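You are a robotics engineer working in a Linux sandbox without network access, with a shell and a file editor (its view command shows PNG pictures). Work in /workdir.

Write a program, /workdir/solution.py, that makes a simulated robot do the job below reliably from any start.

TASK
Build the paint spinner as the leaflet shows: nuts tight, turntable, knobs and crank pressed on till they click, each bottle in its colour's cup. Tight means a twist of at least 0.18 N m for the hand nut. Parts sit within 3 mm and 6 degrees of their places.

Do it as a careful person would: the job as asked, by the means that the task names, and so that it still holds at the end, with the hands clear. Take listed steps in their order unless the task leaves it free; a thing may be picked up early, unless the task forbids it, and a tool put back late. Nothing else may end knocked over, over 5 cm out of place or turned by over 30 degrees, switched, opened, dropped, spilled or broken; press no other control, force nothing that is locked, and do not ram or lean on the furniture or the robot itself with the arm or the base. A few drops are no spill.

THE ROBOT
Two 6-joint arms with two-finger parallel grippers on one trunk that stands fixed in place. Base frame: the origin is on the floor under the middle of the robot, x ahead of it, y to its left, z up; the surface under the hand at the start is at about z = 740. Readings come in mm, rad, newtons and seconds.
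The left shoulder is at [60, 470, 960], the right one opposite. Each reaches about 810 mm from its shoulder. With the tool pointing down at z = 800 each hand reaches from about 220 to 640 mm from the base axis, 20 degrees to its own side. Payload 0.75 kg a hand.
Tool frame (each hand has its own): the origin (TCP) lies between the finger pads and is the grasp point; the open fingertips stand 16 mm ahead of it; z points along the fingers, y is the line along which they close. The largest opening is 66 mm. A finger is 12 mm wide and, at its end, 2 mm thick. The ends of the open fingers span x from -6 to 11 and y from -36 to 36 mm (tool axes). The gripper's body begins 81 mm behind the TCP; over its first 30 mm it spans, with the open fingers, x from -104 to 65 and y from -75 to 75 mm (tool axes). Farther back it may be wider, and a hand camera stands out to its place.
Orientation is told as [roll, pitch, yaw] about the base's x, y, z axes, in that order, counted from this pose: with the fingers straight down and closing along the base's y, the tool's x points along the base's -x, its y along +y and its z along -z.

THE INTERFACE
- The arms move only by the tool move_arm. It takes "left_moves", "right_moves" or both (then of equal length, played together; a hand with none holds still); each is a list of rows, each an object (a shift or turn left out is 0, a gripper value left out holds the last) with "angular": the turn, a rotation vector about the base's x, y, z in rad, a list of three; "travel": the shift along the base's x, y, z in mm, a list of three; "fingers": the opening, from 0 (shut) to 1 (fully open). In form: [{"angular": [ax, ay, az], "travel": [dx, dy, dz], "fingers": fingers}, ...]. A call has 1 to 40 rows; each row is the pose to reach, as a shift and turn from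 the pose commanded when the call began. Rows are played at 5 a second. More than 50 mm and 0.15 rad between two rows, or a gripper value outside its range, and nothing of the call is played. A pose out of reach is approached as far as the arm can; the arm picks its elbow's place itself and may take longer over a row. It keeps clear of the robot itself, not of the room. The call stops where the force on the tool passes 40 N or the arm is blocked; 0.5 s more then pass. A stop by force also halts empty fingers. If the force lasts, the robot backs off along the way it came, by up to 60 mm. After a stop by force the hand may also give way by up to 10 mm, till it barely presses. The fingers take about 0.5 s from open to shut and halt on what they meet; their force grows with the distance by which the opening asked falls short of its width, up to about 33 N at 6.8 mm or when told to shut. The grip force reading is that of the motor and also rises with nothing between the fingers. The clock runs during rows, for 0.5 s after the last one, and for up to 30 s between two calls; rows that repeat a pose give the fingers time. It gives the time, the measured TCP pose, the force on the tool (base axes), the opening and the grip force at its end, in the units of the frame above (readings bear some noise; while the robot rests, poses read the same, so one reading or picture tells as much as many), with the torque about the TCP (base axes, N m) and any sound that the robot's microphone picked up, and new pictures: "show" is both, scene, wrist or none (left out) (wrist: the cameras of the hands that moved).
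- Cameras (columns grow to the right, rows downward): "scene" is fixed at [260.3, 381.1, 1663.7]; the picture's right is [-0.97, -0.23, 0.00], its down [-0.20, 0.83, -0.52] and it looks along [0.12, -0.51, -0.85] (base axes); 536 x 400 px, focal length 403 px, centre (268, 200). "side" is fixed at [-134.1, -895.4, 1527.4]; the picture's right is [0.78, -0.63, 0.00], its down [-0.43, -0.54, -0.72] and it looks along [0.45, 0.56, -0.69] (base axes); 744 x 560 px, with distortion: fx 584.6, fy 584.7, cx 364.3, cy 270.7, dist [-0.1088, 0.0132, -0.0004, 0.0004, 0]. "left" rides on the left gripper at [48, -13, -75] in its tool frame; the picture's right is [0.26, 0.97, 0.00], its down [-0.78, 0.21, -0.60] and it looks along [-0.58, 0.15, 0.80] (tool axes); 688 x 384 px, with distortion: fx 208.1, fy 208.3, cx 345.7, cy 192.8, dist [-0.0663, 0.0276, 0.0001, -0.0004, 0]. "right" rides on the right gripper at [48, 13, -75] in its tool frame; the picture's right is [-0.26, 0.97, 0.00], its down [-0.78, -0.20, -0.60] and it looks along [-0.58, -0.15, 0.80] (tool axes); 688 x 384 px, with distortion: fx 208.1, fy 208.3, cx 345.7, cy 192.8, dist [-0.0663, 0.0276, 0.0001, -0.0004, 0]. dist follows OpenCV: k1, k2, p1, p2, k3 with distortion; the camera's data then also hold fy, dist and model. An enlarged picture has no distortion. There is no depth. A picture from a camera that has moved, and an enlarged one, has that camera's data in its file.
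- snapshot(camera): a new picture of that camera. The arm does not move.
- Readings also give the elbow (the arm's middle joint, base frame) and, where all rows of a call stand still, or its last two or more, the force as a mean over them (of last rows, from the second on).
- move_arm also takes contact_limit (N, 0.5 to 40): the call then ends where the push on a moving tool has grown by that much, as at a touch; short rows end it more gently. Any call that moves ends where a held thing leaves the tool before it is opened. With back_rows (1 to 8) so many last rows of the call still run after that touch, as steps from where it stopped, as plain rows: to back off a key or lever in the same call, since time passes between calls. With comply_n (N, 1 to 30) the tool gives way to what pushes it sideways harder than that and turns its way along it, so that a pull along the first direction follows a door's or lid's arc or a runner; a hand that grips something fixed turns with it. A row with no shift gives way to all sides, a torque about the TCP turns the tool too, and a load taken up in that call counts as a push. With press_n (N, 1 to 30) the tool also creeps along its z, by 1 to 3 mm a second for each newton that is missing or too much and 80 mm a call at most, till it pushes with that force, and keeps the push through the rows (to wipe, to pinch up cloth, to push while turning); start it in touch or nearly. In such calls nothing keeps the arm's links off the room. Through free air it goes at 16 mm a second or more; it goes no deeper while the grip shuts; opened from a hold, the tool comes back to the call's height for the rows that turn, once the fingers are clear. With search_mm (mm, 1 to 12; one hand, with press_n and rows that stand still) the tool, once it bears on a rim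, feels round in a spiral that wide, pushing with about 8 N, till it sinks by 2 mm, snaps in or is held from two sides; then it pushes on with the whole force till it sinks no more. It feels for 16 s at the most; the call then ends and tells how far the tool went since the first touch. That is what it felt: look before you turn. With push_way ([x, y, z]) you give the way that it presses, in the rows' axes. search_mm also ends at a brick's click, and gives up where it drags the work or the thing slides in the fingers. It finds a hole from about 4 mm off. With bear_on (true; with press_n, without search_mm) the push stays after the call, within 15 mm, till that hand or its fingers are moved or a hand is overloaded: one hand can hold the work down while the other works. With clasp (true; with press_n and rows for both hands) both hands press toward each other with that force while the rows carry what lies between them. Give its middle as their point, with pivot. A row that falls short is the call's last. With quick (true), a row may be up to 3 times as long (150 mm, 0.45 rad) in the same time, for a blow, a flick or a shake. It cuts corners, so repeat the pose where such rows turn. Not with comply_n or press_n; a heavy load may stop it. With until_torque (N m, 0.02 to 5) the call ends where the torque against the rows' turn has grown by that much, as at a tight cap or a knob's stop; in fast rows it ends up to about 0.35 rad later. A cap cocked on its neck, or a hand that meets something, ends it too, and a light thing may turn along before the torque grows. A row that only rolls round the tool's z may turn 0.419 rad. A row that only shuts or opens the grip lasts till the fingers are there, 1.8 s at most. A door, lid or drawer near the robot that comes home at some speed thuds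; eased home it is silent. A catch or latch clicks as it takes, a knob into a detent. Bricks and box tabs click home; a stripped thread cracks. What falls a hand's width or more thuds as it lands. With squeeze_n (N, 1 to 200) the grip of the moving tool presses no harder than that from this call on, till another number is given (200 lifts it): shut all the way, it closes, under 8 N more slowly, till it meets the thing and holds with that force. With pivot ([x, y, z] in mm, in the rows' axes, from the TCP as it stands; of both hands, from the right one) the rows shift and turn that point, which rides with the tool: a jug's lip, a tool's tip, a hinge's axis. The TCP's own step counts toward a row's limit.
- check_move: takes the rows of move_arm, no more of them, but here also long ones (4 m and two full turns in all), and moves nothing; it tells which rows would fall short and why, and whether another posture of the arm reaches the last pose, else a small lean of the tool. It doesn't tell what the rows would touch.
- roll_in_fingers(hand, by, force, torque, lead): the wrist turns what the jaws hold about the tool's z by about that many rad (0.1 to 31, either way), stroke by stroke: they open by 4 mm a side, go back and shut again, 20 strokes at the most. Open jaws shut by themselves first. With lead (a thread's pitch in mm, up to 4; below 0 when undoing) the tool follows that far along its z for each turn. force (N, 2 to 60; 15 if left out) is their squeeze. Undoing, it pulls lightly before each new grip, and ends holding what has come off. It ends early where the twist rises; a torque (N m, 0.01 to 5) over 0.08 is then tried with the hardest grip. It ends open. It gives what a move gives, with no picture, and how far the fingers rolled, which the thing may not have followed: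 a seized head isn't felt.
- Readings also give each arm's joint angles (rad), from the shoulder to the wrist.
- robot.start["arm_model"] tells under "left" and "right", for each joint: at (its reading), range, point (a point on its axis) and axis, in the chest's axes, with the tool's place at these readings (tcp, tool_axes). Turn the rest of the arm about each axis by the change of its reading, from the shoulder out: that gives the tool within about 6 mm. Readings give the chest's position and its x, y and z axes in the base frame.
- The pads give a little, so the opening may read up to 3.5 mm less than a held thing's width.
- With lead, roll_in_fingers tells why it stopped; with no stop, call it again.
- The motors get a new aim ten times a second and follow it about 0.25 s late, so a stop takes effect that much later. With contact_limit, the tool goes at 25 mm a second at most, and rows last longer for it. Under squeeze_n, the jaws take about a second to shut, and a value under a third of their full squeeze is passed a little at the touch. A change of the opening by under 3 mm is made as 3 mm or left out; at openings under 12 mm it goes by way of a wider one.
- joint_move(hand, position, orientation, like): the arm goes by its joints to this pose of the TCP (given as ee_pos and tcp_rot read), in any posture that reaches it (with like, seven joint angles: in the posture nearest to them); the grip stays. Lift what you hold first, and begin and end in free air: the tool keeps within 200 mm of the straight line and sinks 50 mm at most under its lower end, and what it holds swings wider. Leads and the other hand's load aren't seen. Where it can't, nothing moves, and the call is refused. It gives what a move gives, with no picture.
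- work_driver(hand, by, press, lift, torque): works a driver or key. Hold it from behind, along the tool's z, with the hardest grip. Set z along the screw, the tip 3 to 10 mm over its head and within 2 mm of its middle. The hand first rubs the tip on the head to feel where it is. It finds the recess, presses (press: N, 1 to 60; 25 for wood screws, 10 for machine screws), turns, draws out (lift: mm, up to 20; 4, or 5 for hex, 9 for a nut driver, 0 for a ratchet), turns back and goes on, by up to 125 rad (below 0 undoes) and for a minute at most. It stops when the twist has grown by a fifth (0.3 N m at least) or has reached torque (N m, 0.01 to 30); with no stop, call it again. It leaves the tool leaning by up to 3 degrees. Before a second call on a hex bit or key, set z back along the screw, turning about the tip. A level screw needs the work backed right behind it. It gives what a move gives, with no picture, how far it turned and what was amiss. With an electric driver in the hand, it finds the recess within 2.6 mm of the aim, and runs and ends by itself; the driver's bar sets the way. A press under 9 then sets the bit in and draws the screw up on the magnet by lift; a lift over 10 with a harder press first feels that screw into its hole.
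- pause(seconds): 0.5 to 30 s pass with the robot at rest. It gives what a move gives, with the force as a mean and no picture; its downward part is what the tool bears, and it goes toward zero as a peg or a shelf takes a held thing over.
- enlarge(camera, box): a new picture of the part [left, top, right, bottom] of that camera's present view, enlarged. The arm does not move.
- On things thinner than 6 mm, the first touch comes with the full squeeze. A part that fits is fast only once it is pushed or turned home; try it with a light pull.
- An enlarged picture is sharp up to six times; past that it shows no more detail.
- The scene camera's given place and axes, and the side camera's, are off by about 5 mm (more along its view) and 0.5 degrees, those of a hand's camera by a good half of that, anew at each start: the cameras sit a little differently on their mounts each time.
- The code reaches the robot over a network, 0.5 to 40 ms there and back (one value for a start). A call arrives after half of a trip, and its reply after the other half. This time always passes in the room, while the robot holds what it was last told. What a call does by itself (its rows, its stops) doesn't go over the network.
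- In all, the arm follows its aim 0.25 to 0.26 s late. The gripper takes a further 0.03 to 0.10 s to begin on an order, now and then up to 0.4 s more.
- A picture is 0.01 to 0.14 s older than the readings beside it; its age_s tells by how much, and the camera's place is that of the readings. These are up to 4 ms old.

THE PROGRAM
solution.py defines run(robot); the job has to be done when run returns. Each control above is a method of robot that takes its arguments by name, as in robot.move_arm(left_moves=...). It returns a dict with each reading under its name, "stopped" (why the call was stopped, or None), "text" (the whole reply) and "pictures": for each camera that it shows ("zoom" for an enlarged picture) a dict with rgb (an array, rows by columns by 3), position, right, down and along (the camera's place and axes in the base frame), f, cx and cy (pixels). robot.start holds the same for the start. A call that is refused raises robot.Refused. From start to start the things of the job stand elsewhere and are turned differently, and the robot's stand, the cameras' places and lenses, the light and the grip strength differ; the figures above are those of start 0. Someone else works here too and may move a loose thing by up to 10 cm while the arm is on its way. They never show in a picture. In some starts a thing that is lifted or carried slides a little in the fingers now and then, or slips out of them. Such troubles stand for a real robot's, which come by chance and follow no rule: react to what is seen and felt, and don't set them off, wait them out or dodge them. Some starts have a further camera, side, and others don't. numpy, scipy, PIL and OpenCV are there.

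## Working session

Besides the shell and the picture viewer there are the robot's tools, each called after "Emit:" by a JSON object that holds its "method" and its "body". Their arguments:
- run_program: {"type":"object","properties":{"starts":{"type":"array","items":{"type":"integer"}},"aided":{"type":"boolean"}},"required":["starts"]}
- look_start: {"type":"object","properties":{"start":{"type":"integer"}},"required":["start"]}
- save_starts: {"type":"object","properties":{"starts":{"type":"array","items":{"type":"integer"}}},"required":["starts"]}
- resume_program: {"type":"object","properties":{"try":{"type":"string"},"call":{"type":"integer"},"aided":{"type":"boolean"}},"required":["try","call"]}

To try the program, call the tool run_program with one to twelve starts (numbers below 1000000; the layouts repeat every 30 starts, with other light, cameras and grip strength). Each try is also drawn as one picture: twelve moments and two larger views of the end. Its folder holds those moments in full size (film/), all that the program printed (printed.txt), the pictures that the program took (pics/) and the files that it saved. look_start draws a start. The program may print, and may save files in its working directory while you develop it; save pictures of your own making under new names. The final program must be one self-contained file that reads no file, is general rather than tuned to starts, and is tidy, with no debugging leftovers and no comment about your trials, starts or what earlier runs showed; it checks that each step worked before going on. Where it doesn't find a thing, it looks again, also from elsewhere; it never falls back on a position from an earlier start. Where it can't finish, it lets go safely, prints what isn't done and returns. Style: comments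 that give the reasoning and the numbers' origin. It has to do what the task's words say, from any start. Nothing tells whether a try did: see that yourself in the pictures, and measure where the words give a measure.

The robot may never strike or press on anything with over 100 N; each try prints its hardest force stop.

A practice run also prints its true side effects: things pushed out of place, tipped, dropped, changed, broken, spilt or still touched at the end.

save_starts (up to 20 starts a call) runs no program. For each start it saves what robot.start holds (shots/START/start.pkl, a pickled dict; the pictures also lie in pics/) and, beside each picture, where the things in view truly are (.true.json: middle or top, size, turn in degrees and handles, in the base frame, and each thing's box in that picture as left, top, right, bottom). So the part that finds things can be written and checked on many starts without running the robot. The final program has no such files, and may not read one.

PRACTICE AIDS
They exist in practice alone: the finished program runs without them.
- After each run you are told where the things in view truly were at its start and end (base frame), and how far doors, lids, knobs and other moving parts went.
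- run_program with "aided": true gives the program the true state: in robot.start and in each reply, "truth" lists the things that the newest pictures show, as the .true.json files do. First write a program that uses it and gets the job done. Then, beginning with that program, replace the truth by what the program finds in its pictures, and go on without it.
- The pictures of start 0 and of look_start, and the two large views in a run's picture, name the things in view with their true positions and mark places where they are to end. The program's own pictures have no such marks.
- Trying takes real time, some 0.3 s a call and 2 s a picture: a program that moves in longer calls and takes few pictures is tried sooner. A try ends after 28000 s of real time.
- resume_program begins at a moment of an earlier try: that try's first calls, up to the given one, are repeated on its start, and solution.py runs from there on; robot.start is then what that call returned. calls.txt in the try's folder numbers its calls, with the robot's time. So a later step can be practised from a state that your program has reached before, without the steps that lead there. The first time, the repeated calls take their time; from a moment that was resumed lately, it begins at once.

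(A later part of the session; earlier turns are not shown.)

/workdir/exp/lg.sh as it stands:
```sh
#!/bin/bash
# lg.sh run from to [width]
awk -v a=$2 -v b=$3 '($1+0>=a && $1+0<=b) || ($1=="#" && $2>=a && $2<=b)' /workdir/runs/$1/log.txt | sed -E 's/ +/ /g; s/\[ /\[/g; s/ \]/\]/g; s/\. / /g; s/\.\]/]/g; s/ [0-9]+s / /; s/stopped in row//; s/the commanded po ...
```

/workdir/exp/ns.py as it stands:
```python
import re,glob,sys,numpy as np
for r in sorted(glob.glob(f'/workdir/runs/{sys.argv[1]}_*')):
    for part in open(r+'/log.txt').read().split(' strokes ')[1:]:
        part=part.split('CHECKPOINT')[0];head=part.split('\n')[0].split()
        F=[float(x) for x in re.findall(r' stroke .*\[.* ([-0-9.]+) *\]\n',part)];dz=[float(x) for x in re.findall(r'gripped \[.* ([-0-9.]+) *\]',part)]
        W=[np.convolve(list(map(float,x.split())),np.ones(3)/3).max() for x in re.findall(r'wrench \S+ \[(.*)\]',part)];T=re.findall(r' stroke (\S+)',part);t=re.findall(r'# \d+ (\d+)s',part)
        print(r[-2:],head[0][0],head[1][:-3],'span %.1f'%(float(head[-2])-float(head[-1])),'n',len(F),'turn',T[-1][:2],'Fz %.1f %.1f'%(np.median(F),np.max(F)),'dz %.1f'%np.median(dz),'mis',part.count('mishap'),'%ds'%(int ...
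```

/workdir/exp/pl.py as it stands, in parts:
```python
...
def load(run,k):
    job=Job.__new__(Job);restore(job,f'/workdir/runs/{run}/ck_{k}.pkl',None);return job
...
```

```bash
cd /workdir; exp/lg.sh 018_start66 585 630 170 400 | grep  "^#\|sink<\|feel\|appr" | head -36;  exp/lg.sh 018_start66 1029 1130 170 400 | grep  "^#\|sink<p\|push" | head -50; sed -n 73,140p src/g_find.py
```

```text
# 585 see nut inspect 0.93 d [1.36 -0.18 -0.72] [-5.81 -3.02 -7.12] at [311.46 46.2 744.17] tilt 0.79
# 585 plan nut 2.03 right 0.04 40.00 [-5.41 -2.95 19.4] None
# 588 see nut grasp 0.79 d [0.03 0.05 -0.47] [1.32 -0.47 -0.55] at [312.63 45.46 743.94] tilt 0.07
589 r approach<grasp r6 [4 3.6 -9.1] p[317.8 42.4 785.2] F[-3 -3 2] M[-0.07 0.08 0.04] w37.0 g0 
590 r approach<grasp r1 [-2.5 0.2 28.8] p[316 40.4 791] F[5 5 -2] M[0.05 -0.05 -0.08] w37.0 g0 
591 r approach<grasp r4 [0.1 -0.2 -24.3] p[318.1 41.4 790.6] F[-1 -2 1] M[-0.03 0.05 0.11] w37.0 g0 
# 596 see nut check_load 0.74 d [0.18 0.14 11.25] [-0.41 0.66 0.49] at [310.92 45.94 770.31] tilt 0.18
# 600 see base see_host 0.66 d [-0.52 0.52 0] [0.7 3.08 2.01]
# 601 see nut check_load 0.73 d [-3.35 5.23 14.67] [-3 -2.41 -2.01] at [554.45 -139.21 859.27] tilt 5.93
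# 604 see nut check_load 0.82 d [-0.02 -0.13 0.02] [0.61 0.11 -0.13] at [674.94 -133.75 822.5] tilt 0.77
605 r approach<bring_over r1 [-0.7 -0.1 -6] p[669.1 -137.3 837.4] F[-1 -1 1] M[-0.02 -0.03 0.02] w24.4 g22 
606 r approach<bring_over r5 [0.5 -0.6 -10] p[669.8 -139.2 827.2] F[-4 -2 3] M[-0.09 0.1 0.02] w24.4 g22 
607 r approach<bring_over r2 [5.7 4.4 46.1] p[669.3 -136.9 834.2] F[-0 0 -3] M[0.02 -0.07 -0.04] w24.4 g22 
608 r approach<bring_over r4 [-5.7 -4.3 -42.1] p[670.2 -138.6 832.2] F[1 1 1] M[-0.04 0.11 0.04] w24.4 g22 
609 r approach<bring_over r1 [4.3 5.9 41.1] p[668.5 -138.3 833.6] F[0 -0 -3] M[0.02 -0.06 0.02] w24.4 g23 
610 r approach<bring_over r4 [-5.1 -2.6 -41.5] p[670.3 -137.9 831] F[1 1 2] M[-0.1 0.13 0] w24.4 g23 
# 610 over [0.68 -0.16 21.11] [0.15 -0.71 0.2]
611 r sink<work_in r5 [2 0.9 -2.2] p[671.4 -136.9 827.4] F[-7 -4 3] M[-0.03 -0.12 0.03] w24.4 g23 
612 r sink<work_in r5 [-4.3 -1.7 -11.9] p[672.6 -136 827.1] F[-1 -1 12] M[0.01 0.01 0] w24.4 g23 
# 612 sunk 17.28 [2.99 1.66]
613 r feel_round<work_in r3 [0 0 0] p[681.5 -129.1 812.8] F[-0 -0 9] M[0 0.09 0] w24.4 g22 {'press_n': 8, 'search_mm': 3}  3 (right hand): it sank and bears again, or is 
# 613 searched 0.40
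# 614 see nut check_load 0.63 d [0.04 -0.14 0.01] [1.77 1.1 -0.71] at [688.23 -124.35 791.4] tilt 0.95
# 617 seen on seat 0.09 [0.45 0.41 -1.03] [0.05 0.88 6.48] [0.09]
# 620 see base height_seen 0.75 d [0.32 -0.26 0.1] [0.57 2.12 0.35]
# 621 seen on seat 0.10 [-0.16 0.1 11.11] [0.25 0.34 -12.72] [0.06 0 -0.02 0.06 0.1 0.09]
# 621 mishap isn't on its seat
# 626 see base find_base_again 0.71 d [0.05 0.17 0.84] [-0.15 -2.1 -1.95]
# 629 see nut inspect 0.40 d [0 0 0] [0 0 0] at [688.58 -122.2 792.56] tilt 1.19
# 1029 seen on seat 0.85 [-0.76 0.28 -0.71] [0.06 0.1 -0.93] [0.85]
# 1029 CHECKPOINT 13
# 1033 see grip inspect 0.79 d [-4.06 1.27 -1.84] [-0.41 -0.68 2.16] at [705.1 -599.68 749.95] tilt 88.83
# 1036 see grip tell_ends 0.78 d [0.2 -0.06 -0.01] [0.5 -4.13 2.16] at [705.52 -603.87 752.25] tilt 89.71
# 1036 ends (np.float64(27.4), np.float32(0.94082266))
# 1036 plan grip 9.24 right 89.71 80.00 [-10.81 6.25 17.19] [326 23.7 753.85]
# 1039 see grip grasp 0.89 d [0.15 -0.05 0.19] [-1.39 3.08 -0.98] at [704.14 -600.79 751.28] tilt 89.55
# 1046 see grip check_load 0.74 d [0.2 -0.08 1.29] [4.15 -1.03 0.57] at [707.5 -601.43 776.8] tilt 89.25
# 1046 ends (np.float64(27.4), np.float32(0.9316644))
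# 1060 see grip inspect 0.79 d [-2.58 0 -0.17] [-0.87 0.8 -0.63] at [325.56 26.41 751.56] tilt 87.92
# 1063 see grip tell_ends 0.73 d [-0.26 0 -0.37] [0.43 -0.43 -0.73] at [325.97 26.18 750.96] tilt 89.69
# 1063 ends (np.float64(27.4), np.float32(0.99511206))
# 1063 plan grip 2.71 right 89.69 40.00 [-6.22 6.22 29.93] None
# 1066 see grip grasp 0.67 d [-0.21 -0 0.28] [0.18 -1.25 0.19] at [326.14 24.93 751.15] tilt 89.48
# 1072 see grip check_load 0.84 d [-0.35 -0.01 -0.08] [0.08 -0.65 0.29] at [324.81 23.85 777.61] tilt 88.58
# 1072 ends (np.float64(27.4), np.float32(1.5142767))
# 1077 see base see_host 0.54 d [0.24 0.03 -0.39] [-0.39 2.27 0.17]
# 1077 see crank see_rider 0.85 d [0.01 0.02 -1.34] [0.58 -0.04 -0.31] at [613.17 -133.25 800.6] tilt 0.36
# 1078 see grip check_load 0.79 d [9.76 5.19 0.13] [-1.7 7.58 -11.32] at [615.58 -172.91 822.82] tilt 10.04
# 1078 ends (np.float64(27.4), np.float32(1.2525648))
# 1081 see grip check_load 0.87 d [-0.14 -0.02 -0] [0.17 -0.13 -0.79] at [641.71 -135.01 838.44] tilt 0.47
# 1081 ends (np.float64(27.4), np.float32(1.3442377))
# 1087 over [0.34 0.11 16.61] [0.17 -0.05 -0.12]
1088 r sink<peck r5 [-0.2 -0.3 -7] p[634.7 -144.8 861] F[1 1 2] M[-0.05 0.12 0.03] w14.5 g33 
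1089 r sink<peck r5 [-1.1 2.2 -7] p[634.9 -145.2 854.8] F[1 0 2] M[-0.06 0.16 0.03] w14.5 g33 
1090 r sink<peck r4 [-0.4 1.1 -5.2] p[635.8 -144.8 854.6] F[-2 -1 5] M[-0.04 0.14 0.09] w14.5 g32 
1091 r sink<peck r4 [-1.2 0.6 -4.9] p[635.9 -143.7 854.4] F[-1 -2 7] M[-0.07 0.04 0.02] w14.5 g33 
# 1091 pecked [0.34 0.11 0] 1.73
# 1091 sunk 1.73 [1.42 0.42]
1092 r push<press r3 [-5.8 -3.3 -14.5] p[636 -144.9 854] F[1 -2 14] M[0.23 -0.3 -0.1] w14.5 g33 
1093 r push<press r3 [-4.1 -1.8 -9.1] p[636.1 -145.3 853.8] F[2 -1 18] M[0.26 -0.31 -0.08] w14.5 g33 
1094 r push<press r3 [-2.5 -3.9 -8.3] p[636 -145.8 853.5] F[7 1 20] M[0.3 -0.23 -0.08] w14.5 g33 
1095 r push<press r3 [5.6 -11.9 -5.9] p[636.3 -149.6 850.9] F[1 2 22] M[0.32 -0.07 0.05] w14.5 g33 
1096 r push<press r3 [-6.1 -1.8 -11.6] p[629 -166.6 814.7] F[-0 -3 15] M[0.14 -0.09 -0.02] w14.9 g33 
1097 r push<press r3 [-9 -6.1 -19] p[627.3 -170.5 811.1] F[3 -2 15] M[0.32 -0.35 -0.18] w15.2 g32 
1098 r push<press r3 [-5.9 -10.6 -17.5] p[617.5 -182.1 778.7] F[5 -1 14] M[0.14 -0.15 -0.04] w14.5 g33 
1099 r push<press r3 [-3.3 -12 -15.2] p[616.9 -182.7 778.7] F[7 3 17] M[0.2 -0.3 -0.03] w14.5 g33 
# 1099 pressed [7.19 3.19 16.59] 3
1100 r push<bear r3 [22.2 6.1 31.9] p[619.7 -182.4 779] F[-6 0 7] M[0.06 0.19 0.04] w14.5 g33 
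1101 r push<bear r3 [-7.6 13.9 2.9] p[619.9 -182 778.8] F[-4 -5 8] M[0 0.06 0] w14.5 g33 
1102 r push<bear r3 [7.6 -12.6 5.6] p[620.1 -182.1 779.3] F[1 1 4] M[0 0.14 0.07] w14.5 g33 
# 1105 seen on seat 0.29 [2.31 -1.21 -0.33] [-0.02 -0.3 -0.02] [0.29]
# 1108 see base height_seen 0.58 d [-0.06 0.29 0.27] [-1.33 0.29 0.29]
# 1109 seen on seat 0.20 [1.48 0.45 0.83] [-0.05 -0.16 0.01] [0.2 0.15 0.05 0.03 0.07]
# 1109 mishap isn't on its seat
# 1114 see base find_base_again 0.50 d [0.05 -0.03 1.22] [-0.22 -2.59 -3.2]
# 1117 see grip inspect 0.46 d [0 0 0] [0 0 0] at [620.8 -175.17 735.33] tilt 9.09
# 1130 see grip inspect 0.53 d [-14.63 29.82 -3.82] [-22.93 -2.78 19.47] at [830.3 -293.35 763.77] tilt 31.58
def views_of(views, X, size, count):
    """Those of the views that show a place best: all round it, large and from above."""
    ring = X + size / 2 * np.array([rz(a)[:, 0] for a in np.arange(8) * np.pi / 4] + [0 * UPWARD])
    worth = [view.shows(view.project(ring)).mean() ** 3 * view.scale(X) * unit(view.eye - X)[2] for view in views]
    return [views[k] for k in np.argsort(worth)[::-1][:count] if worth[k] > 0.3 * max(worth)]


def blobs(share, kind):
    """The middles of the patches on a colour's chart that have about the size of this kind."""
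    size, width = SHAPES[kind].size, np.ptp(SHAPES[kind].points[:, 1])
    mask = cv2.morphologyEx((share > 0.4).astype(np.uint8), cv2.MORPH_OPEN, np.ones((int(width / 6 / CELL) + 1,) * 2))
    found = []
    for outline in cv2.findContours(mask, cv2.RETR_EXTERNAL, cv2.CHAIN_APPROX_NONE)[0]:
        (column, row), sides, _ = cv2.minAreaRect(outline)
        short, long = (np.sort(sides) + 1) * CELL
        if short > 0.4 * width and long < 1.3 * size + 20 and (size < 90 or long > size / 2):
            middle = np.r_[MAP_CORNER + np.array([row, column]) * CELL, CHART_HEIGHT]
            found.append((cv2.contourArea(outline) * CELL ** 2 / size ** 2, middle))
    return [middle for _, middle in sorted(found, key=lambda f: -f[0])[:12]]


def find_parts(views, chart, kinds, known):
    """Recognises parts of these kinds, the largest first, apart from the known things' points."""
    found = []
    on_table = cv2.blur((chart["wood"] + chart["mat"]).astype(np.float32), (121, 121)) > 0.15
    for kind in sorted(set(kinds), key=lambda kind: (-np.ptp(SHAPES[kind].points[:, :2], axis=0).prod(), kind)):
        taken = distance_to(np.any([footprint(X) for X in known + [part.points for part in found]], axis=0)) < 3
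        shape, tried = SHAPES[kind], []
        for place in blobs(chart[shape.colour] * (on_table & ~taken), kind):
            best = views_of(views, place, shape.size + 10, 3)
            for first in best[:2]:
                M = recognise(first, kind, place, 8 + shape.size / 5)[1]
                merits = [merit_of([view], shape, sharpen([view], shape, M, belief(0.03, 2))) for view in best]
                tried.append((np.mean(merits) - 0.1 / len(merits), M))
            for view in best:
                view.maps.clear()
        fresh = []
        for merit, M in sorted(tried, key=lambda t: -t[0]):
            part = Part(kind, M)
            if merit > 0.45 and all(np.linalg.norm(part.middle - other.middle) > 15 for other in fresh):
                fresh.append(part)
        found += fresh[:kinds.count(kind)]
    return found
```

```bash
cd /workdir; f(){ awk '/CHECKPOINT 12/{f=1} /CHECKPOINT 14/{f=0} f&&/^#/' runs/$1/log.txt | sed -E 's/ +/ /g; s/\[ /\[/g; s/ \]/\]/g; s/ [0-9]+s / /' | awk '/pecked/{printf "%s %s %.0f; ",$4,$5,$7; p=1; next} /plan grip|see_rider|over|on seat|see_host/{if(p)print ""; p=0; print substr($0,1,125)}'; }; f 018_start62 | tail -n +4; f 018_start56 | tail -n +4
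```

```text
# 1204 seen on seat 0.84 [-1.52 -0.32 -0.76] [0.16 0.26 0.58] [0.84]
# 1211 plan grip 6.21 right 90.64 70.00 [-12.64 -3.41 26.83] None
# 1225 see base see_host 0.76 d [-0.19 0.56 0.25] [-1.34 -0.54 0.81]
# 1225 see crank see_rider 0.85 d [-0.04 0.09 5.9] [0.17 0.32 -0.77] at [552.59 -141.7 799.74] tilt 0.62
# 1235 over [-0.71 0.59 18.47] [0.01 -0.14 0.07]
[-0.71 0.59 11; [1.1 -0.9 11; [0.1 1.5 11; [-1.1 -1.21 11; [2.52 1.31 11; [-2.82 0.78 11; [-1.3 -2.72 11; [1.91 -0.4 11; [2.32 -3.7 11; [1.82 -1.98 11; [-4.53 0.77 12; [-1.01 1.89 11; 
# 1308 see base see_host 0.79 d [-0.22 0.6 0.34] [-1.19 0.37 -0.54]
# 1308 see crank see_rider 0.85 d [-0.07 0.02 1.59] [-0.14 0.18 -0.83] at [552.13 -141.88 798.22] tilt 0.66
# 1316 over [0.99 1.25 20.06] [-0.04 -0.28 -0.1]
[0.99 1.25 12; [0.99 -1.26 13; [-0.72 0.64 12; [-1.62 -1.36 12; [1.6 -1.54 12; [-0.92 -0.05 13; [1.28 1.55 13; [0.49 2.35 13; [2.2 -0.65 12; [-1.12 2.24 13; [-0.92 -1.46 12; [-2.64 0.33 13; 
# 1408 plan grip 4.36 right 90.39 80.00 [-8.36 -4.87 23.72] None
# 1426 see base see_host 0.76 d [-0.22 0.25 0.08] [-0.79 0.23 -0.09]
# 1426 see crank see_rider 0.83 d [-0.03 0.1 0.72] [0.07 0.24 -0.76] at [552.19 -141.97 798.75] tilt 0.47
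# 1431 over [-0.5 0.62 14.54] [-0.05 0.16 0.12]
[-0.5 0.62 12; [-0.59 0.13 12; [3.43 0.45 12; [1.4 1.04 12; [3.13 0.24 12; [0.32 -0.06 12; [1.72 -1.87 12; [-0.19 -1.88 12; [-2.41 -0.58 12; [-0.5 3.33 12; [-2.81 1.21 12; [0.9 1.32 12; 
# 1513 see base see_host 0.75 d [-0.24 0.32 -0.05] [-1.29 0.4 -1.5]
# 1513 see crank see_rider 0.80 d [-0.01 0.1 0.58] [0.02 0.15 -0.29] at [552.2 -142.23 798.26] tilt 0.47
# 1518 over [-0.39 -0.49 14.19] [0.11 0.07 0.12]
[-0.39 -0.49 12; [-0.08 0.41 12; [2.43 -1.59 12; [1.93 -0.08 13; [-0.71 1.51 12; [0.72 0.01 12; [0.02 -2.29 12; [-0.99 -0.21 12; [1.12 2.12 12; [-3.6 2.49 12; [-3.71 -0.29 12; [-2.19 -1.21 12; 
# 1611 plan grip 4.40 right 90.40 80.00 [-8.39 -4.81 23.72] None
# 1630 see base see_host 0.76 d [-0.13 0.51 0.64] [-1.14 0.94 -0.17]
# 1630 see crank see_rider 0.86 d [-0.05 -0.01 -0.94] [-0.23 0.07 -0.59] at [551.96 -140.88 798.69] tilt 0.61
# 1635 over [0.51 0.52 14.24] [0.16 0.11 -0.07]
[0.51 0.52 12; [-1.77 -1.91 12; [-3.69 -0.11 12; [-1.28 0.72 12; [0.93 -1.58 12; [-0.48 -1.5 12; [2.25 0.22 12; [-0.09 1.61 12; [2.23 1.51 12; [-1.89 0.2 12; [-4.4 2.41 12; [-1.59 2.61 12; 
# 1713 see base see_host 0.76 d [-0.15 0.33 0.02] [-0.68 0.95 -0.51]
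# 1713 see crank see_rider 0.81 d [-0.02 0.04 1.76] [-0.08 0.23 -0.82] at [551.97 -141.94 798.37] tilt 0.43
# 1721 over [-0.14 0.98 19.88] [0.12 -0.4 0.25]
[-0.14 0.98 12; [0.66 -0.83 12; [-1.75 -0.82 12; [2.56 0.19 12; [-0.86 1.07 12; [-0.13 -2.02 1; 
# 1761 seen on seat 0.91 [-1.49 -3. 0.71] [0.2 -0.13 -0.12] [0.91]
# 1765 seen on seat 0.84 [-2.15 -3.27 -0.17] [0.26 -0.6 -0.19] [0.84 0.33 0.37 0.34 0.29]
# 921 seen on seat 0.85 [0.23 -0.87 -0.43] [-0.22 0.06 -1.06] [0.85]
# 930 plan grip 4.49 right 90.05 60.00 [-10.33 -0.03 28.12] None
# 952 see base see_host 0.73 d [-0.05 0.3 -0.07] [1.26 0.14 -1.57]
# 952 see crank see_rider 0.60 d [0.1 -0.3 2.7] [-1.5 -5.91 -1.5] at [404.81 -292.54 797.96] tilt 0.39
# 961 over [0.54 -0.55 16.4] [-0.1 -0.19 0.12]
[0.54 -0.55 12; [-0.81 1.6 12; [-1.64 -0.38 12; [0.73 0.52 12; [-0.6 -2.61 12; [2.39 -0.91 12; [0.39 2.6 12; [2.84 2.21 12; [1.09 -2.78 12; [-3.11 0.91 12; [0.23 -0.74 12; [3.46 2.72 12; 
# 1021 see base see_host 0.69 d [0.07 0.31 -0.54] [-0.29 -0.02 0.7]
# 1021 see crank see_rider 0.59 d [0.06 -0.41 -0.41] [-1.49 -5.98 -2.5] at [404.9 -291.41 797.7] tilt 0.23
# 1028 over [-0.18 0.64 16.45] [-0.16 0.11 0.11]
[-0.18 0.64 12; [0.86 -2.14 13; [-1.53 -2.12 12; [1.47 -0.9 12; [-2.09 -0.34 12; [1.9 0.97 12; [0.07 -0.89 12; [-1.75 1.02 12; [0.44 2.42 12; [-1.93 1.94 12; [2.95 -0.32 12; [0.71 0.81 12; 
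# 1105 plan grip 2.77 right 89.55 40.00 [-8.8 -0.07 24.93] None
# 1122 see base see_host 0.91 d [-0.07 -0.09 -0.01] [-1.44 -0.39 0.99]
# 1122 see crank see_rider 0.84 d [0.06 -0.03 -2.42] [0.12 -0.55 0.04] at [405.39 -287.05 799.73] tilt 0.20
# 1130 over [-0.7 -0.21 15.01] [-0.02 -0.02 0.04]
[-0.7 -0.21 13; [1.21 0.46 1; 
# 1144 seen on seat 0.77 [1.1 -0.63 0.7] [-0.1 0.13 -0.04] [0.77]
```

```bash
cd /workdir; rm -f v/a.jpg; ls runs/018_start62/o142[5-9]* runs/018_start62/o143*; cat exp/mo.py; python3 exp/mo.py 2 018_62:1426 018_62:1427 018_62:1430 018_56:952
```

```text
runs/018_start62/o1426_201_base.jpg
runs/018_start62/o1426_202_crank.jpg
runs/018_start62/o1427_203_grip.jpg
runs/018_start62/o1430_204_grip.jpg
import cv2,glob,sys,numpy as np
# mo.py cols run:call ... : montage of overlays
c=int(sys.argv[1]);ims=[]
for a in sys.argv[2:]:
    r,n=a.split(':');fs=sorted(glob.glob(f'/workdir/runs/{r[:3]}_start{r[4:]}/o{int(n):04d}_*.jpg'))
    im=cv2.imread(fs[-1]) if fs else np.zeros((384,688,3),np.uint8);im=cv2.resize(im,(516,288),interpolation=cv2.INTER_AREA);cv2.putText(im,a,(3,15),0,0.5,(255,255,255),1);ims.append(im)
while len(ims)%c: ims.append(0*ims[0])
cv2.imwrite('/workdir/v/a.jpg',np.vstack([np.hstack(ims[i:i+c]) for i in range(0,len(ims),c)]))
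```

View /workdir/v/a.jpg

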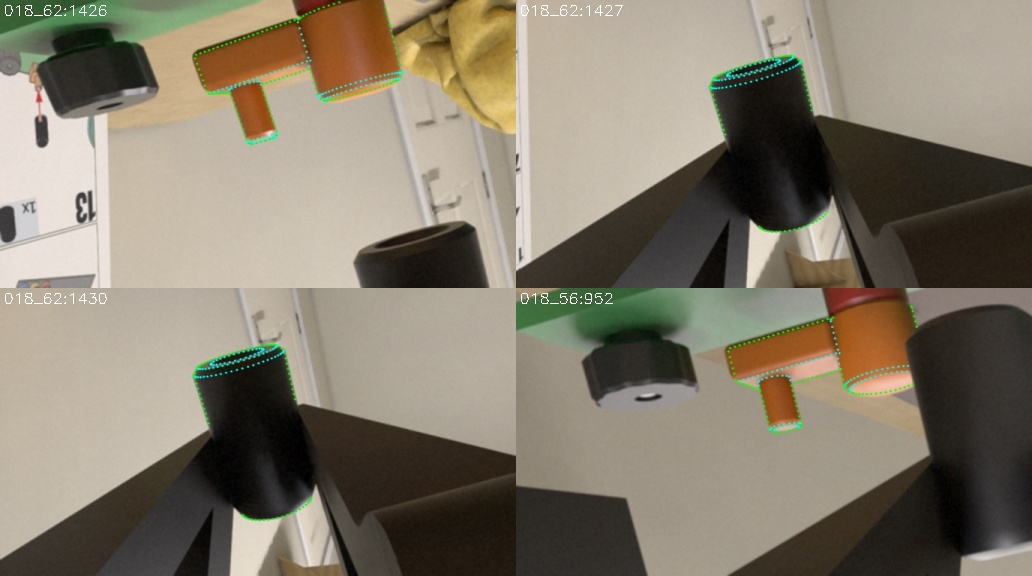

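```bash
cd /workdir; cat > exp/ln.py <<'EOF'
import re,glob,sys,collections,numpy as np
D=collections.defaultdict(list)
for r in sorted(sum([glob.glob(f'/workdir/runs/{a}_*') for a in sys.argv[1:]],[])):
    kind=None;cur=None
    for l in open(r+'/log.txt'):
        m=re.match(r'(\d+) \d+s . (\S+) .* p\[(.*?)\]',l)
        if m:
            p=np.array(list(map(float,m[3].split())))
            if cur and m[2].startswith(('feel','push')): cur['dev']=max(cur['dev'],np.linalg.norm((p-cur['goal'])[:2]));cur['n']+=m[2].startswith('feel')
        m=re.match(r'# \d+ \S+ plan (\D+) \S+ \S+ \S+ (\S+)',l)
        if m: kind=m[1].split()[-1] if 'bottle' in m[1] else m[1];lean=round(float(m[2]));cur=None
        m=re.match(r'# \d+ \S+ over \[ *(\S+) +(\S+) +([^\s\]]+)',l)
        if m: o=np.array(list(map(float,m.groups())));cur=dict(lean=lean,n=0,dev=0,goal=p-o,bad='',over=np.linalg.norm(o[:2]));D[kind].append(cur)
        if cur and ' pecked ' in l: cur['n']+=1
        if cur and ' mishap ' in l: cur['bad']='!';cur=None
        if 'CHECKPOINT' in l or ' strokes ' in l: cur=None
for k,v in D.items():
    if k in('guard','dish'): continue
    print(k,'over max %.1f'%sorted(c['over'] for c in v)[-1],':',' | '.join('%d: '%a+' '.join('%d%s%s'%(c['n'],'(%.0f)'%c['dev'] if c['dev']>3.5 else '',c['bad']) for c in v if c['lean']==a) for a in sorted({c['lean'] for c in v})))
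EOF
python3 exp/ln.py 017 018
```

```text
crank gear over max 2.2 : 0: 0 0 0 0 0 0 0 0 0 0 1 0 0 0 1 0 0 0 0 | 10: 0 0 0 | 20: 0 | 30: 0
double gear over max 2.4 : 0: 1 0 0 1 1 0 1(6)! 0 0 0 1 0 1 1 0 1 0 0 0 1 0 | 10: 0 0 0 | 20: 1
spindle over max 1.4 : 0: 0 0 0 0 0 0 0 0 0 1 0 1 | 10: 0 1 0 0 | 20: 0 0 | 30: 0 1 0 0 | 40: 1 1
spacer over max 33.7 : 0: 0 1 1 1 1 0 1 0 1 0 1 0 1 0 0 1 0 0 1 1 | 10: 2 1 0 0 1 0 1 0 0 0 0 1 0 1 1 0 1 1 0 2 | 20: 0 0 1 0 | 40: 2 0 | 50: 3(9) 0! | 60: 1!
bridge over max 3.1 : 0: 2 0 3 2 1 1 0 1 1 1 1 2 2 1 1 1 | 10: 2 2 1 1 0 1 | 20: 1
nut over max 1.9 : 0: 0 0 0 0 1 0 1 0 0 1 0 0 1 0 | 10: 0 0 0 0 0 0 0 0 0 0 0 0 0 0 0 0 0 0 0 | 20: 0 1 0 0 1 0 0 0 | 30: 0 0 0 0 | 40: 1(15)!
turntable over max 2.3 : 0: 0 0 0 0 | 10: 1 1(4) | 20: 0 0 1 | 30: 0 1 0 0 0 0 0 1 0 1 | 40: 0 0 0 0
knob over max 1.9 : 0: 0 0 1 0 1 1 0 0 | 10: 1 | 20: 1 1 1 1 1 | 30: 1 1 1 2(6)! | 40: 1 0 2(4)! 0 1 1
crank over max 1.5 : 0: 0 0 0 1 0 | 10: 1 1 0 1 0 1 1 1 0 0 0 1 1 1 1 1 | 30: 1
grip over max 2.7 : 0: 1 | 40: 1 2 1(42)! | 50: 6 4 1 7 1 4 | 60: 1 1 1 12! 12! 3 | 70: 1 6(5) 3 12! 12! 1 1 | 80: 1 12! 12! 12! 6(4) | 90: 9 12! 12!
bottle over max 6.7 : 0: 1 1 1 1 1 1 1 1 2 1 1 1 1 1 1! 1 1 1 1 1 1 1 2 1 5 1 | 10: 1 1 1 1 1 1 1 1 1 | 20: 1 1 1 1 2 1 1 1 1 1 1 1 | 30: 1 1 1 6 1 1 1 | 40: 1 1 1 1 1 2 1 | 50: 1 1 2 1 | 70: 2
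```

```bash
cd /workdir; cat > exp/bi.py <<'EOF'
import re,glob,sys,collections,numpy as np,pickle
from scipy.spatial.transform import Rotation as Ro
D=collections.defaultdict(list)
for r in sorted(sum([glob.glob(f'/workdir/runs/{a}_*') for a in sys.argv[1:]],[])):
    L=pickle.load(open(r+'/log.pkl','rb'));cur=None
    for l in open(r+'/log.txt'):
        m=re.match(r'(\d+) \d+s (.) (\S+) .* p\[(.*?)\]',l)
        if m:
            p=np.array(list(map(float,m[4].split())));n=int(m[1]);side='right' if m[2]=='r' else 'left'
            if cur and m[3].startswith(('push','fingers<let_go')):
                R=Ro.from_euler('xyz',L[n-1][2][side+'_tcp_rot']).as_matrix()@np.diag([-1,1,-1])
                y=R[:,1];a=np.cross(y,[0,0,-1]);a/=np.linalg.norm(a)     # a = level direction of tool x
                sl=np.degrees(np.arctan2(R[:,2]@a,-R[2,2]))
                d=last-cur['goal'];D[kind].append((sl,d@a,d[:2]@y[:2],side[0],r[-2:]));cur=None
            last=p
        m=re.match(r'# \d+ \S+ plan (\D+) \S+ \S+ \S+ (\S+)',l)
        if m: kind=m[1].split()[-1] if 'bottle' in m[1] else m[1];cur=None
        m=re.match(r'# \d+ \S+ over \[ *(\S+) +(\S+) +([^\s\]]+)',l)
        if m: cur=dict(goal=p-np.array(list(map(float,m.groups()))))
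        if ' mishap ' in l: cur=None
for k,v in D.items():
    A=np.array([x[:3] for x in v]);A=A[np.abs(A[:,1:]).max(1)<8]
    print(k,len(A),'x %.1f+-%.1f y %.1f+-%.1f'%(A[:,1].mean(),A[:,1].std(),A[:,2].mean(),A[:,2].std()))
print(' '.join('%d:(%.1f %.1f)'%x[:3] for x in sorted(D['grip'])))
print(' '.join('%d:(%.1f %.1f)'%x[:3] for x in sorted(D['knob'])))
EOF
python3 exp/bi.py 017 018
```

```text
crank gear 24 x -0.3+-0.5 y 0.1+-0.4
double gear 24 x 0.1+-0.8 y 0.0+-0.5
spindle 24 x -0.3+-0.5 y -0.2+-0.4
spacer 48 x -0.3+-0.9 y -0.2+-0.6
bridge 23 x 0.4+-1.1 y -0.3+-1.1
nut 45 x -0.2+-0.7 y -0.2+-0.5
guard 22 x -0.3+-1.1 y -0.4+-0.9
turntable 23 x -0.5+-1.1 y -0.1+-0.7
dish 23 x 0.2+-0.6 y 0.1+-0.6
knob 22 x -1.1+-1.1 y -0.1+-0.6
crank 22 x -0.0+-0.7 y 0.1+-0.8
grip 22 x -0.1+-1.0 y -0.1+-1.1
bottle 65 x -0.3+-0.6 y -0.1+-0.6
-91:(-0.8 -1.5) -82:(-0.2 -0.6) -80:(1.9 -0.6) -72:(-0.4 -1.4) -70:(-1.2 0.0) -58:(0.1 0.8) -53:(-1.1 0.5) -52:(-0.5 -1.6) -51:(-1.4 0.0) -50:(-0.2 -0.6) 0:(-0.9 -0.1) 34:(1.0 1.0) 37:(-0.2 0.2) 39:(0.0 0.7) 50:(-0.3 0.7) 51:(-0.6 -2.4) 57:(-0.7 0.6) 58:(1.0 0.8) 60:(0.6 -0.9) 69:(3.2 3.0) 70:(-0.3 -1.2) 71:(-0.1 0.3)
-40:(2.1 0.1) -39:(-0.6 0.3) -38:(-2.0 0.5) -38:(-0.0 -0.1) -37:(-1.6 -1.7) -31:(-2.8 -0.0) -28:(-1.9 -0.1) -21:(-2.5 0.3) -21:(-2.6 -0.5) -20:(-1.4 -0.3) -19:(-1.3 0.5) -17:(-0.2 0.0) -8:(-2.3 -1.0) -4:(-0.1 -0.7) -3:(-1.2 0.4) -1:(-1.8 -0.6) -1:(-0.7 -0.6) 0:(-1.4 0.6) 0:(-0.6 0.2) 0:(-1.0 0.1) 1:(-0.9 -0.3) 33:(0.3 0.6)
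```

```bash
cd /workdir; python3 - <<'EOF'
import re,glob,numpy as np
for r in sorted(glob.glob('/workdir/runs/01[678]_*')):
    out=[];cur=None
    def fin(tag):
        global cur
        if cur and (cur[1]<-4 or cur[2]>6): out.append('%s %.0fmm %.0fdeg%s'%(cur[0],cur[1],cur[2],tag))
        cur=None
    for l in open(r+'/log.txt'):
        m=re.match(r'# \d+ \S+ plan (\D+) ',l)
        if m: fin('');cur=[m[1].split()[-1],0,0]
        m=re.match(r'# \d+ \S+ see .* check_load (\S+) d \[(.*?)\] \[(.*?)\]',l)
        if m and cur: cur[1]+=float(m[3].split()[2]);cur[2]+=np.hypot(*map(float,m[2].split()[:2]))
        if ' over ' in l and cur: 
            fin('')
        if ' mishap ' in l: fin('!')
    if out: print(r[-11:],'; '.join(out))
EOF
exp/lg.sh 018_start80 323 480 200 400 | grep -B6 -A4 "mishap" | head -30; exp/lg.sh 018_start81 295 340 200 400 | grep -B3 -A1 "mishap"
```

```text
016_start36 nut -0mm 13deg; dish 3mm 7deg
016_start39 nut 0mm 19deg
016_start41 spindle -8mm 14deg
016_start44 spacer -6mm 10deg
016_start48 crank -2mm 7deg; bottle -1mm 12deg
016_start50 dish 2mm 11deg
017_start31 guard -5mm 3deg
017_start42 nut -2mm 6deg
017_start45 guard -4mm 1deg; bottle -19mm 18deg!
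017_start46 guard -5mm 1deg
017_start47 nut 1mm 7deg
017_start49 nut -2mm 25deg
017_start52 nut -1mm 6deg
018_start55 guard -16mm 3deg
018_start59 nut -1mm 12deg
018_start66 bridge -5mm 1deg; nut -2mm 7deg; grip -12mm 12deg
018_start69 nut -3mm 13deg; crank 2mm 7deg
018_start70 nut -2mm 11deg
018_start80 nut -1mm 6deg
018_start81 crank -2mm 19deg; bottle -7mm 1deg
018_start83 spacer -5mm 25deg
310 r take<fetch r3 [2.9 -1.9 25.5] p[553.9 -591.9 793] F[-1 1 -3] M[-0.06 -0.09 -0.05] w45.0 g33 
# 311 see bridge check_load 0.97 d [-0.37 -0.06 -0.01] [0.21 -0.2 -0.72] at [600.74 -574.78 774.96] tilt 20.91
312 r travel<bring_over r5 [-5.3 2.7 96.4] p[554.5 -592 854.4] F[-1 0 -1] M[-0.04 -0.11 -0.04] w0.0 g25  4 (right hand): the held thing left the tool;  
# 312 mishap  4 (right hand): the held thing left the tool; 
313 r fingers<back_off r1 [0 0 0] p[554.5 -591.7 854.6] F[-1 0 -1] M[-0.07 -0.02 -0.03] w6.1 g0 
```

```bash
cd /workdir; grep -n "mishap" runs/018_start80/log.txt | head -3;  n=$(grep -m1 mishap runs/018_start80/log.txt | awk '{print $2}'); exp/lg.sh 018_start80 $((n-10)) $((n+4)) 220; python3 exp/ns.py 018; for s in 54 55 56 57 59 62 80 69 81 70; do echo -n "$s: "; grep -c -i "snap" runs/018_start$s/log.txt; done; grep -l -i crack runs/018*/log.txt; grep -h "make way" runs/018*/log.txt
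```

```text
508:# 490 832s mishap stopped in row 1 (left hand): the force on the tool passed its limit at 40 N (the readings are from after the stop); the commanded pose is now the measured one
480 l fingers<tighten r1 [0 0 0] p[497.1 39.2 807] F[2 -2 1] M[-0.14 -0.03 -0.03] w24.7 g9 
# 480 gripped [-1.7 -0.54 -5.92] 24.70
481 l run_down<tighten r21 [7 5.8 -4.3] p[504.8 46.1 807.1] F[-5 5 -1] M[-0.01 -0.24 0.05] w24.7 g9 {'until_torque': 0.12} 
# 481 stroke 23.56 0.10 24.70 [3.26 2.55 0.18] [-4.8 5.1 -0.9]
482 l fingers<tighten r1 [0 0 0] p[504.5 45.7 807.3] F[-4 4 -1] M[-0.01 -0.07 0.01] w37.7 g0 
483 l tighten<<lambda> r6 [4.3 -2.7 53.4] p[507.6 42.4 849.9] F[-3 3 -1] M[-0.07 -0.08 -0.01] w37.7 g0 
484 l swing_to<tighten r26 [-9.9 -5.7 -8.9] p[495.6 43 822.2] F[5 -7 -1] M[-0.04 0.04 0.01] w37.7 g0 
# 485 see base tighten 0.87 d [-0.01 -0.03 -0.13] [0.03 0.38 -0.16]
486 l approach<tighten r4 [-1.2 1.9 -32] p[496.5 41.4 816.5] F[-4 6 0] M[-0.07 -0.04 -0.01] w37.7 g0 
487 l approach<tighten r2 [1.8 -0.4 22] p[499.3 40.3 839.1] F[-6 6 0] M[-0.06 -0.07 0.02] w37.7 g0 
488 l approach<tighten r5 [0.5 -1.8 -10.3] p[500.2 38.3 830.3] F[-2 3 1] M[0.08 0.11 0] w37.7 g0 
489 l tighten<<lambda> r6 [-1.3 2.2 -19] p[498.7 40.8 806.8] F[2 -3 3] M[0.02 0.09 0.03] w37.6 g0 
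490 l fingers<tighten r1 [0 0 0] p[497.7 39.5 809.2] F[-1 0 4] M[-0.04 -0.08 -0.02] w31.7 g0  1 (left hand): the force on the tool passed its limit at 40 N (the readings are from after the 
# 490 mishap  1 (left hand): the force on the tool passed its limit at 40 N (the readings are from after the stop); 
491 l fingers<tighten r1 [0 0 0] p[498.1 39.2 808.6] F[-0 0 0] M[0.09 0.08 0.02] w36.7 g0 
492 l tighten<<lambda> r6 [2.2 -2.5 46.2] p[499.1 37.7 834.4] F[3 -3 -2] M[-0.02 -0.04 0.01] w36.7 g0 
493 l swing_to<tighten r4 [0.4 4.9 -0.3] p[498.8 42.4 834.9] F[6 -7 -0] M[0.04 -0.01 0.02] w36.7 g0 
# 494 see base tighten 0.90 d [0.09 -0.27 0.02] [-1.08 -0.77 0.51]
54 r 0 span 4.6 n 10 turn 38 Fz 0.9 8.4 dz -1.0 mis 0 326s 5 27 32
54 r 0 span 4.6 n 10 turn 38 Fz 0.3 6.8 dz -1.6 mis 0 349s 2 24 32 31
55 r 10 span 2.5 n 17 turn 39 Fz 0.3 3.3 dz -1.9 mis 1 492s 7 30 31 30
55 r 0 span 4.6 n 9 turn 37 Fz 0.8 6.5 dz -1.2 mis 0 290s 27 32
56 r 20 span 3.0 n 15 turn 41 Fz 0.0 3.6 dz -1.4 mis 0 391s 31 31
56 r 0 span 4.6 n 9 turn 39 Fz 3.0 5.0 dz -0.8 mis 0 318s 32 32
57 r 0 span 4.6 n 9 turn 38 Fz 0.1 7.9 dz -2.0 mis 0 306s 33 31
57 l 0 span 4.6 n 9 turn 38 Fz 1.3 6.4 dz -1.6 mis 0 292s 24 32
59 l 10 span 2.6 n 15 turn 38 Fz 0.1 2.6 dz -2.7 mis 0 375s 33 29
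59 r 0 span 4.6 n 10 turn 39 Fz 0.8 6.9 dz -0.9 mis 0 324s 5 32 34
62 r 0 span 4.6 n 9 turn 39 Fz 0.4 2.5 dz -1.1 mis 0 278s 31 32
62 r 30 span 2.1 n 24 turn 46 Fz -0.1 1.2 dz -0.9 mis 1 648s 5 29 27 24 14 35
66 r 0 span 4.6 n 9 turn 38 Fz 1.1 4.8 dz -0.9 mis 0 274s 35 36
69 r 0 span 4.6 n 9 turn 38 Fz 3.2 9.1 dz -1.4 mis 0 276s 31 33
69 r 0 span 4.6 n 9 turn 38 Fz -0.1 0.6 dz -1.5 mis 0 284s 32 33
70 r 20 span 2.3 n 24 turn 38 Fz -0.1 1.3 dz -1.9 mis 0 657s 5 4 5 4 4 5 1 31 32
70 r 0 span 4.6 n 9 turn 38 Fz 0.5 5.0 dz -1.4 mis 0 289s 31 33
80 l 20 span 2.4 n 18 turn 38 Fz 0.2 1.1 dz -2.1 mis 1 432s 5 28 31
80 r 0 span 4.6 n 9 turn 38 Fz 2.2 7.3 dz -0.6 mis 0 291s 29 31
81 l 20 span 2.4 n 20 turn 41 Fz 0.1 1.6 dz -1.2 mis 0 550s 4 5 3 4 21 37 35
81 r 0 span 4.6 n 9 turn 38 Fz 0.1 4.9 dz -1.3 mis 0 279s 31 31
54: 4
55: 4
56: 4
57: 4
59: 4
62: 4
80: 4
69: 4
81: 4
70: 4
```

```bash
cd /workdir; for r in 017_start34 018_start55 018_start62; do n=$(grep -m1 "mishap wasn" runs/$r/log.txt | awk '{print $2}'); exp/lg.sh $r $((n-3)) $((n)) 150; exp/lg.sh $r $((n+5)) $((n+10)) 150 | grep -B1 gripped; done; cat runs/01[78]*/log.txt | grep " gripped " | sed 's/[][]//g' | awk '{print int($7+100.5)-100}' | sort -n | uniq -c | awk '{printf "%s:%s ",$2,$1}'
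```

```text
435 r approach<tighten r1 [-0.4 1.8 0] p[484.2 -57.6 840.8] F[-3 -2 -1] M[0.04 -0.03 -0.01] w37.0 g0 
436 r approach<tighten r6 [-2.6 -2.4 -38.6] p[485.1 -56.6 826.5] F[2 2 1] M[-0.09 0.08 0.04] w37.0 g0 
437 r tighten<<lambda> r6 [-0.3 -0.5 -15.7] p[484.8 -56.6 810.5] F[2 2 1] M[-0.07 0.07 0.02] w37.0 g0 
438 r fingers<tighten r1 [0 0 0] p[484.7 -56.3 807.5] F[1 2 4] M[-0.06 0.14 -0.04] w27.0 g5 
# 438 mishap wasn't between the fingers
445 r fingers<tighten r1 [0 0 0] p[485.3 -56.5 807.6] F[2 1 1] M[0.07 -0.1 -0.07] w25.5 g5 
# 445 gripped [0.86 0.61 -3.72] 25.50
# 503 see base tighten 0.98 d [0.03 -0.46 -0.28] [0.52 0.26 -0.46]
504 r approach<tighten r5 [-1.8 0.5 -13.3] p[507.8 -76.1 829.2] F[1 0 1] M[-0.04 0.1 0.02] w36.8 g0 
505 r tighten<<lambda> r6 [-0.3 0.7 -19.8] p[506.9 -75.1 806.5] F[5 3 8] M[-0.19 0.15 0.02] w36.8 g0 
506 r fingers<tighten r1 [0 0 0] p[507.3 -74.8 806.9] F[2 1 1] M[-0.06 0.12 -0.02] w27.3 g5 {'squeeze_n': 8} 
# 506 mishap wasn't between the fingers
513 r fingers<tighten r1 [0 0 0] p[508.4 -75.4 807.1] F[1 1 -0] M[-0.04 -0.04 -0.01] w25.4 g7 
# 513 gripped [1.36 -0.01 -2.99] 25.40
679 r approach<tighten r1 [2 1.3 9.3] p[614.9 -155.7 837.3] F[-9 -4 0] M[0.03 -0.02 0.01] w37.0 g0 
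680 r approach<tighten r5 [-1 3.3 -9.4] p[615.8 -154.4 830.5] F[2 0 1] M[-0.06 0.05 0.05] w37.0 g0 
681 r tighten<<lambda> r6 [-3 -3.8 -23.6] p[611.2 -156.2 807.7] F[5 1 8] M[-0.07 0.29 0.12] w37.2 g1 
682 r fingers<tighten r1 [0 0 0] p[614 -158.5 807.8] F[3 -0 6] M[0.02 0.04 0.02] w27.1 g5 
# 682 mishap wasn't between the fingers
689 r fingers<tighten r1 [0 0 0] p[614.8 -156.8 808.1] F[-3 -1 3] M[-0.04 0.13 0.09] w24.8 g7 
# 689 gripped [0.36 -1.27 -3.25] 24.80
-7:2 -6:10 -5:19 -4:49 -3:90 -2:157 -1:185 0:132 1:38 2:14 3:6 4:3 5:4 8:1 
```

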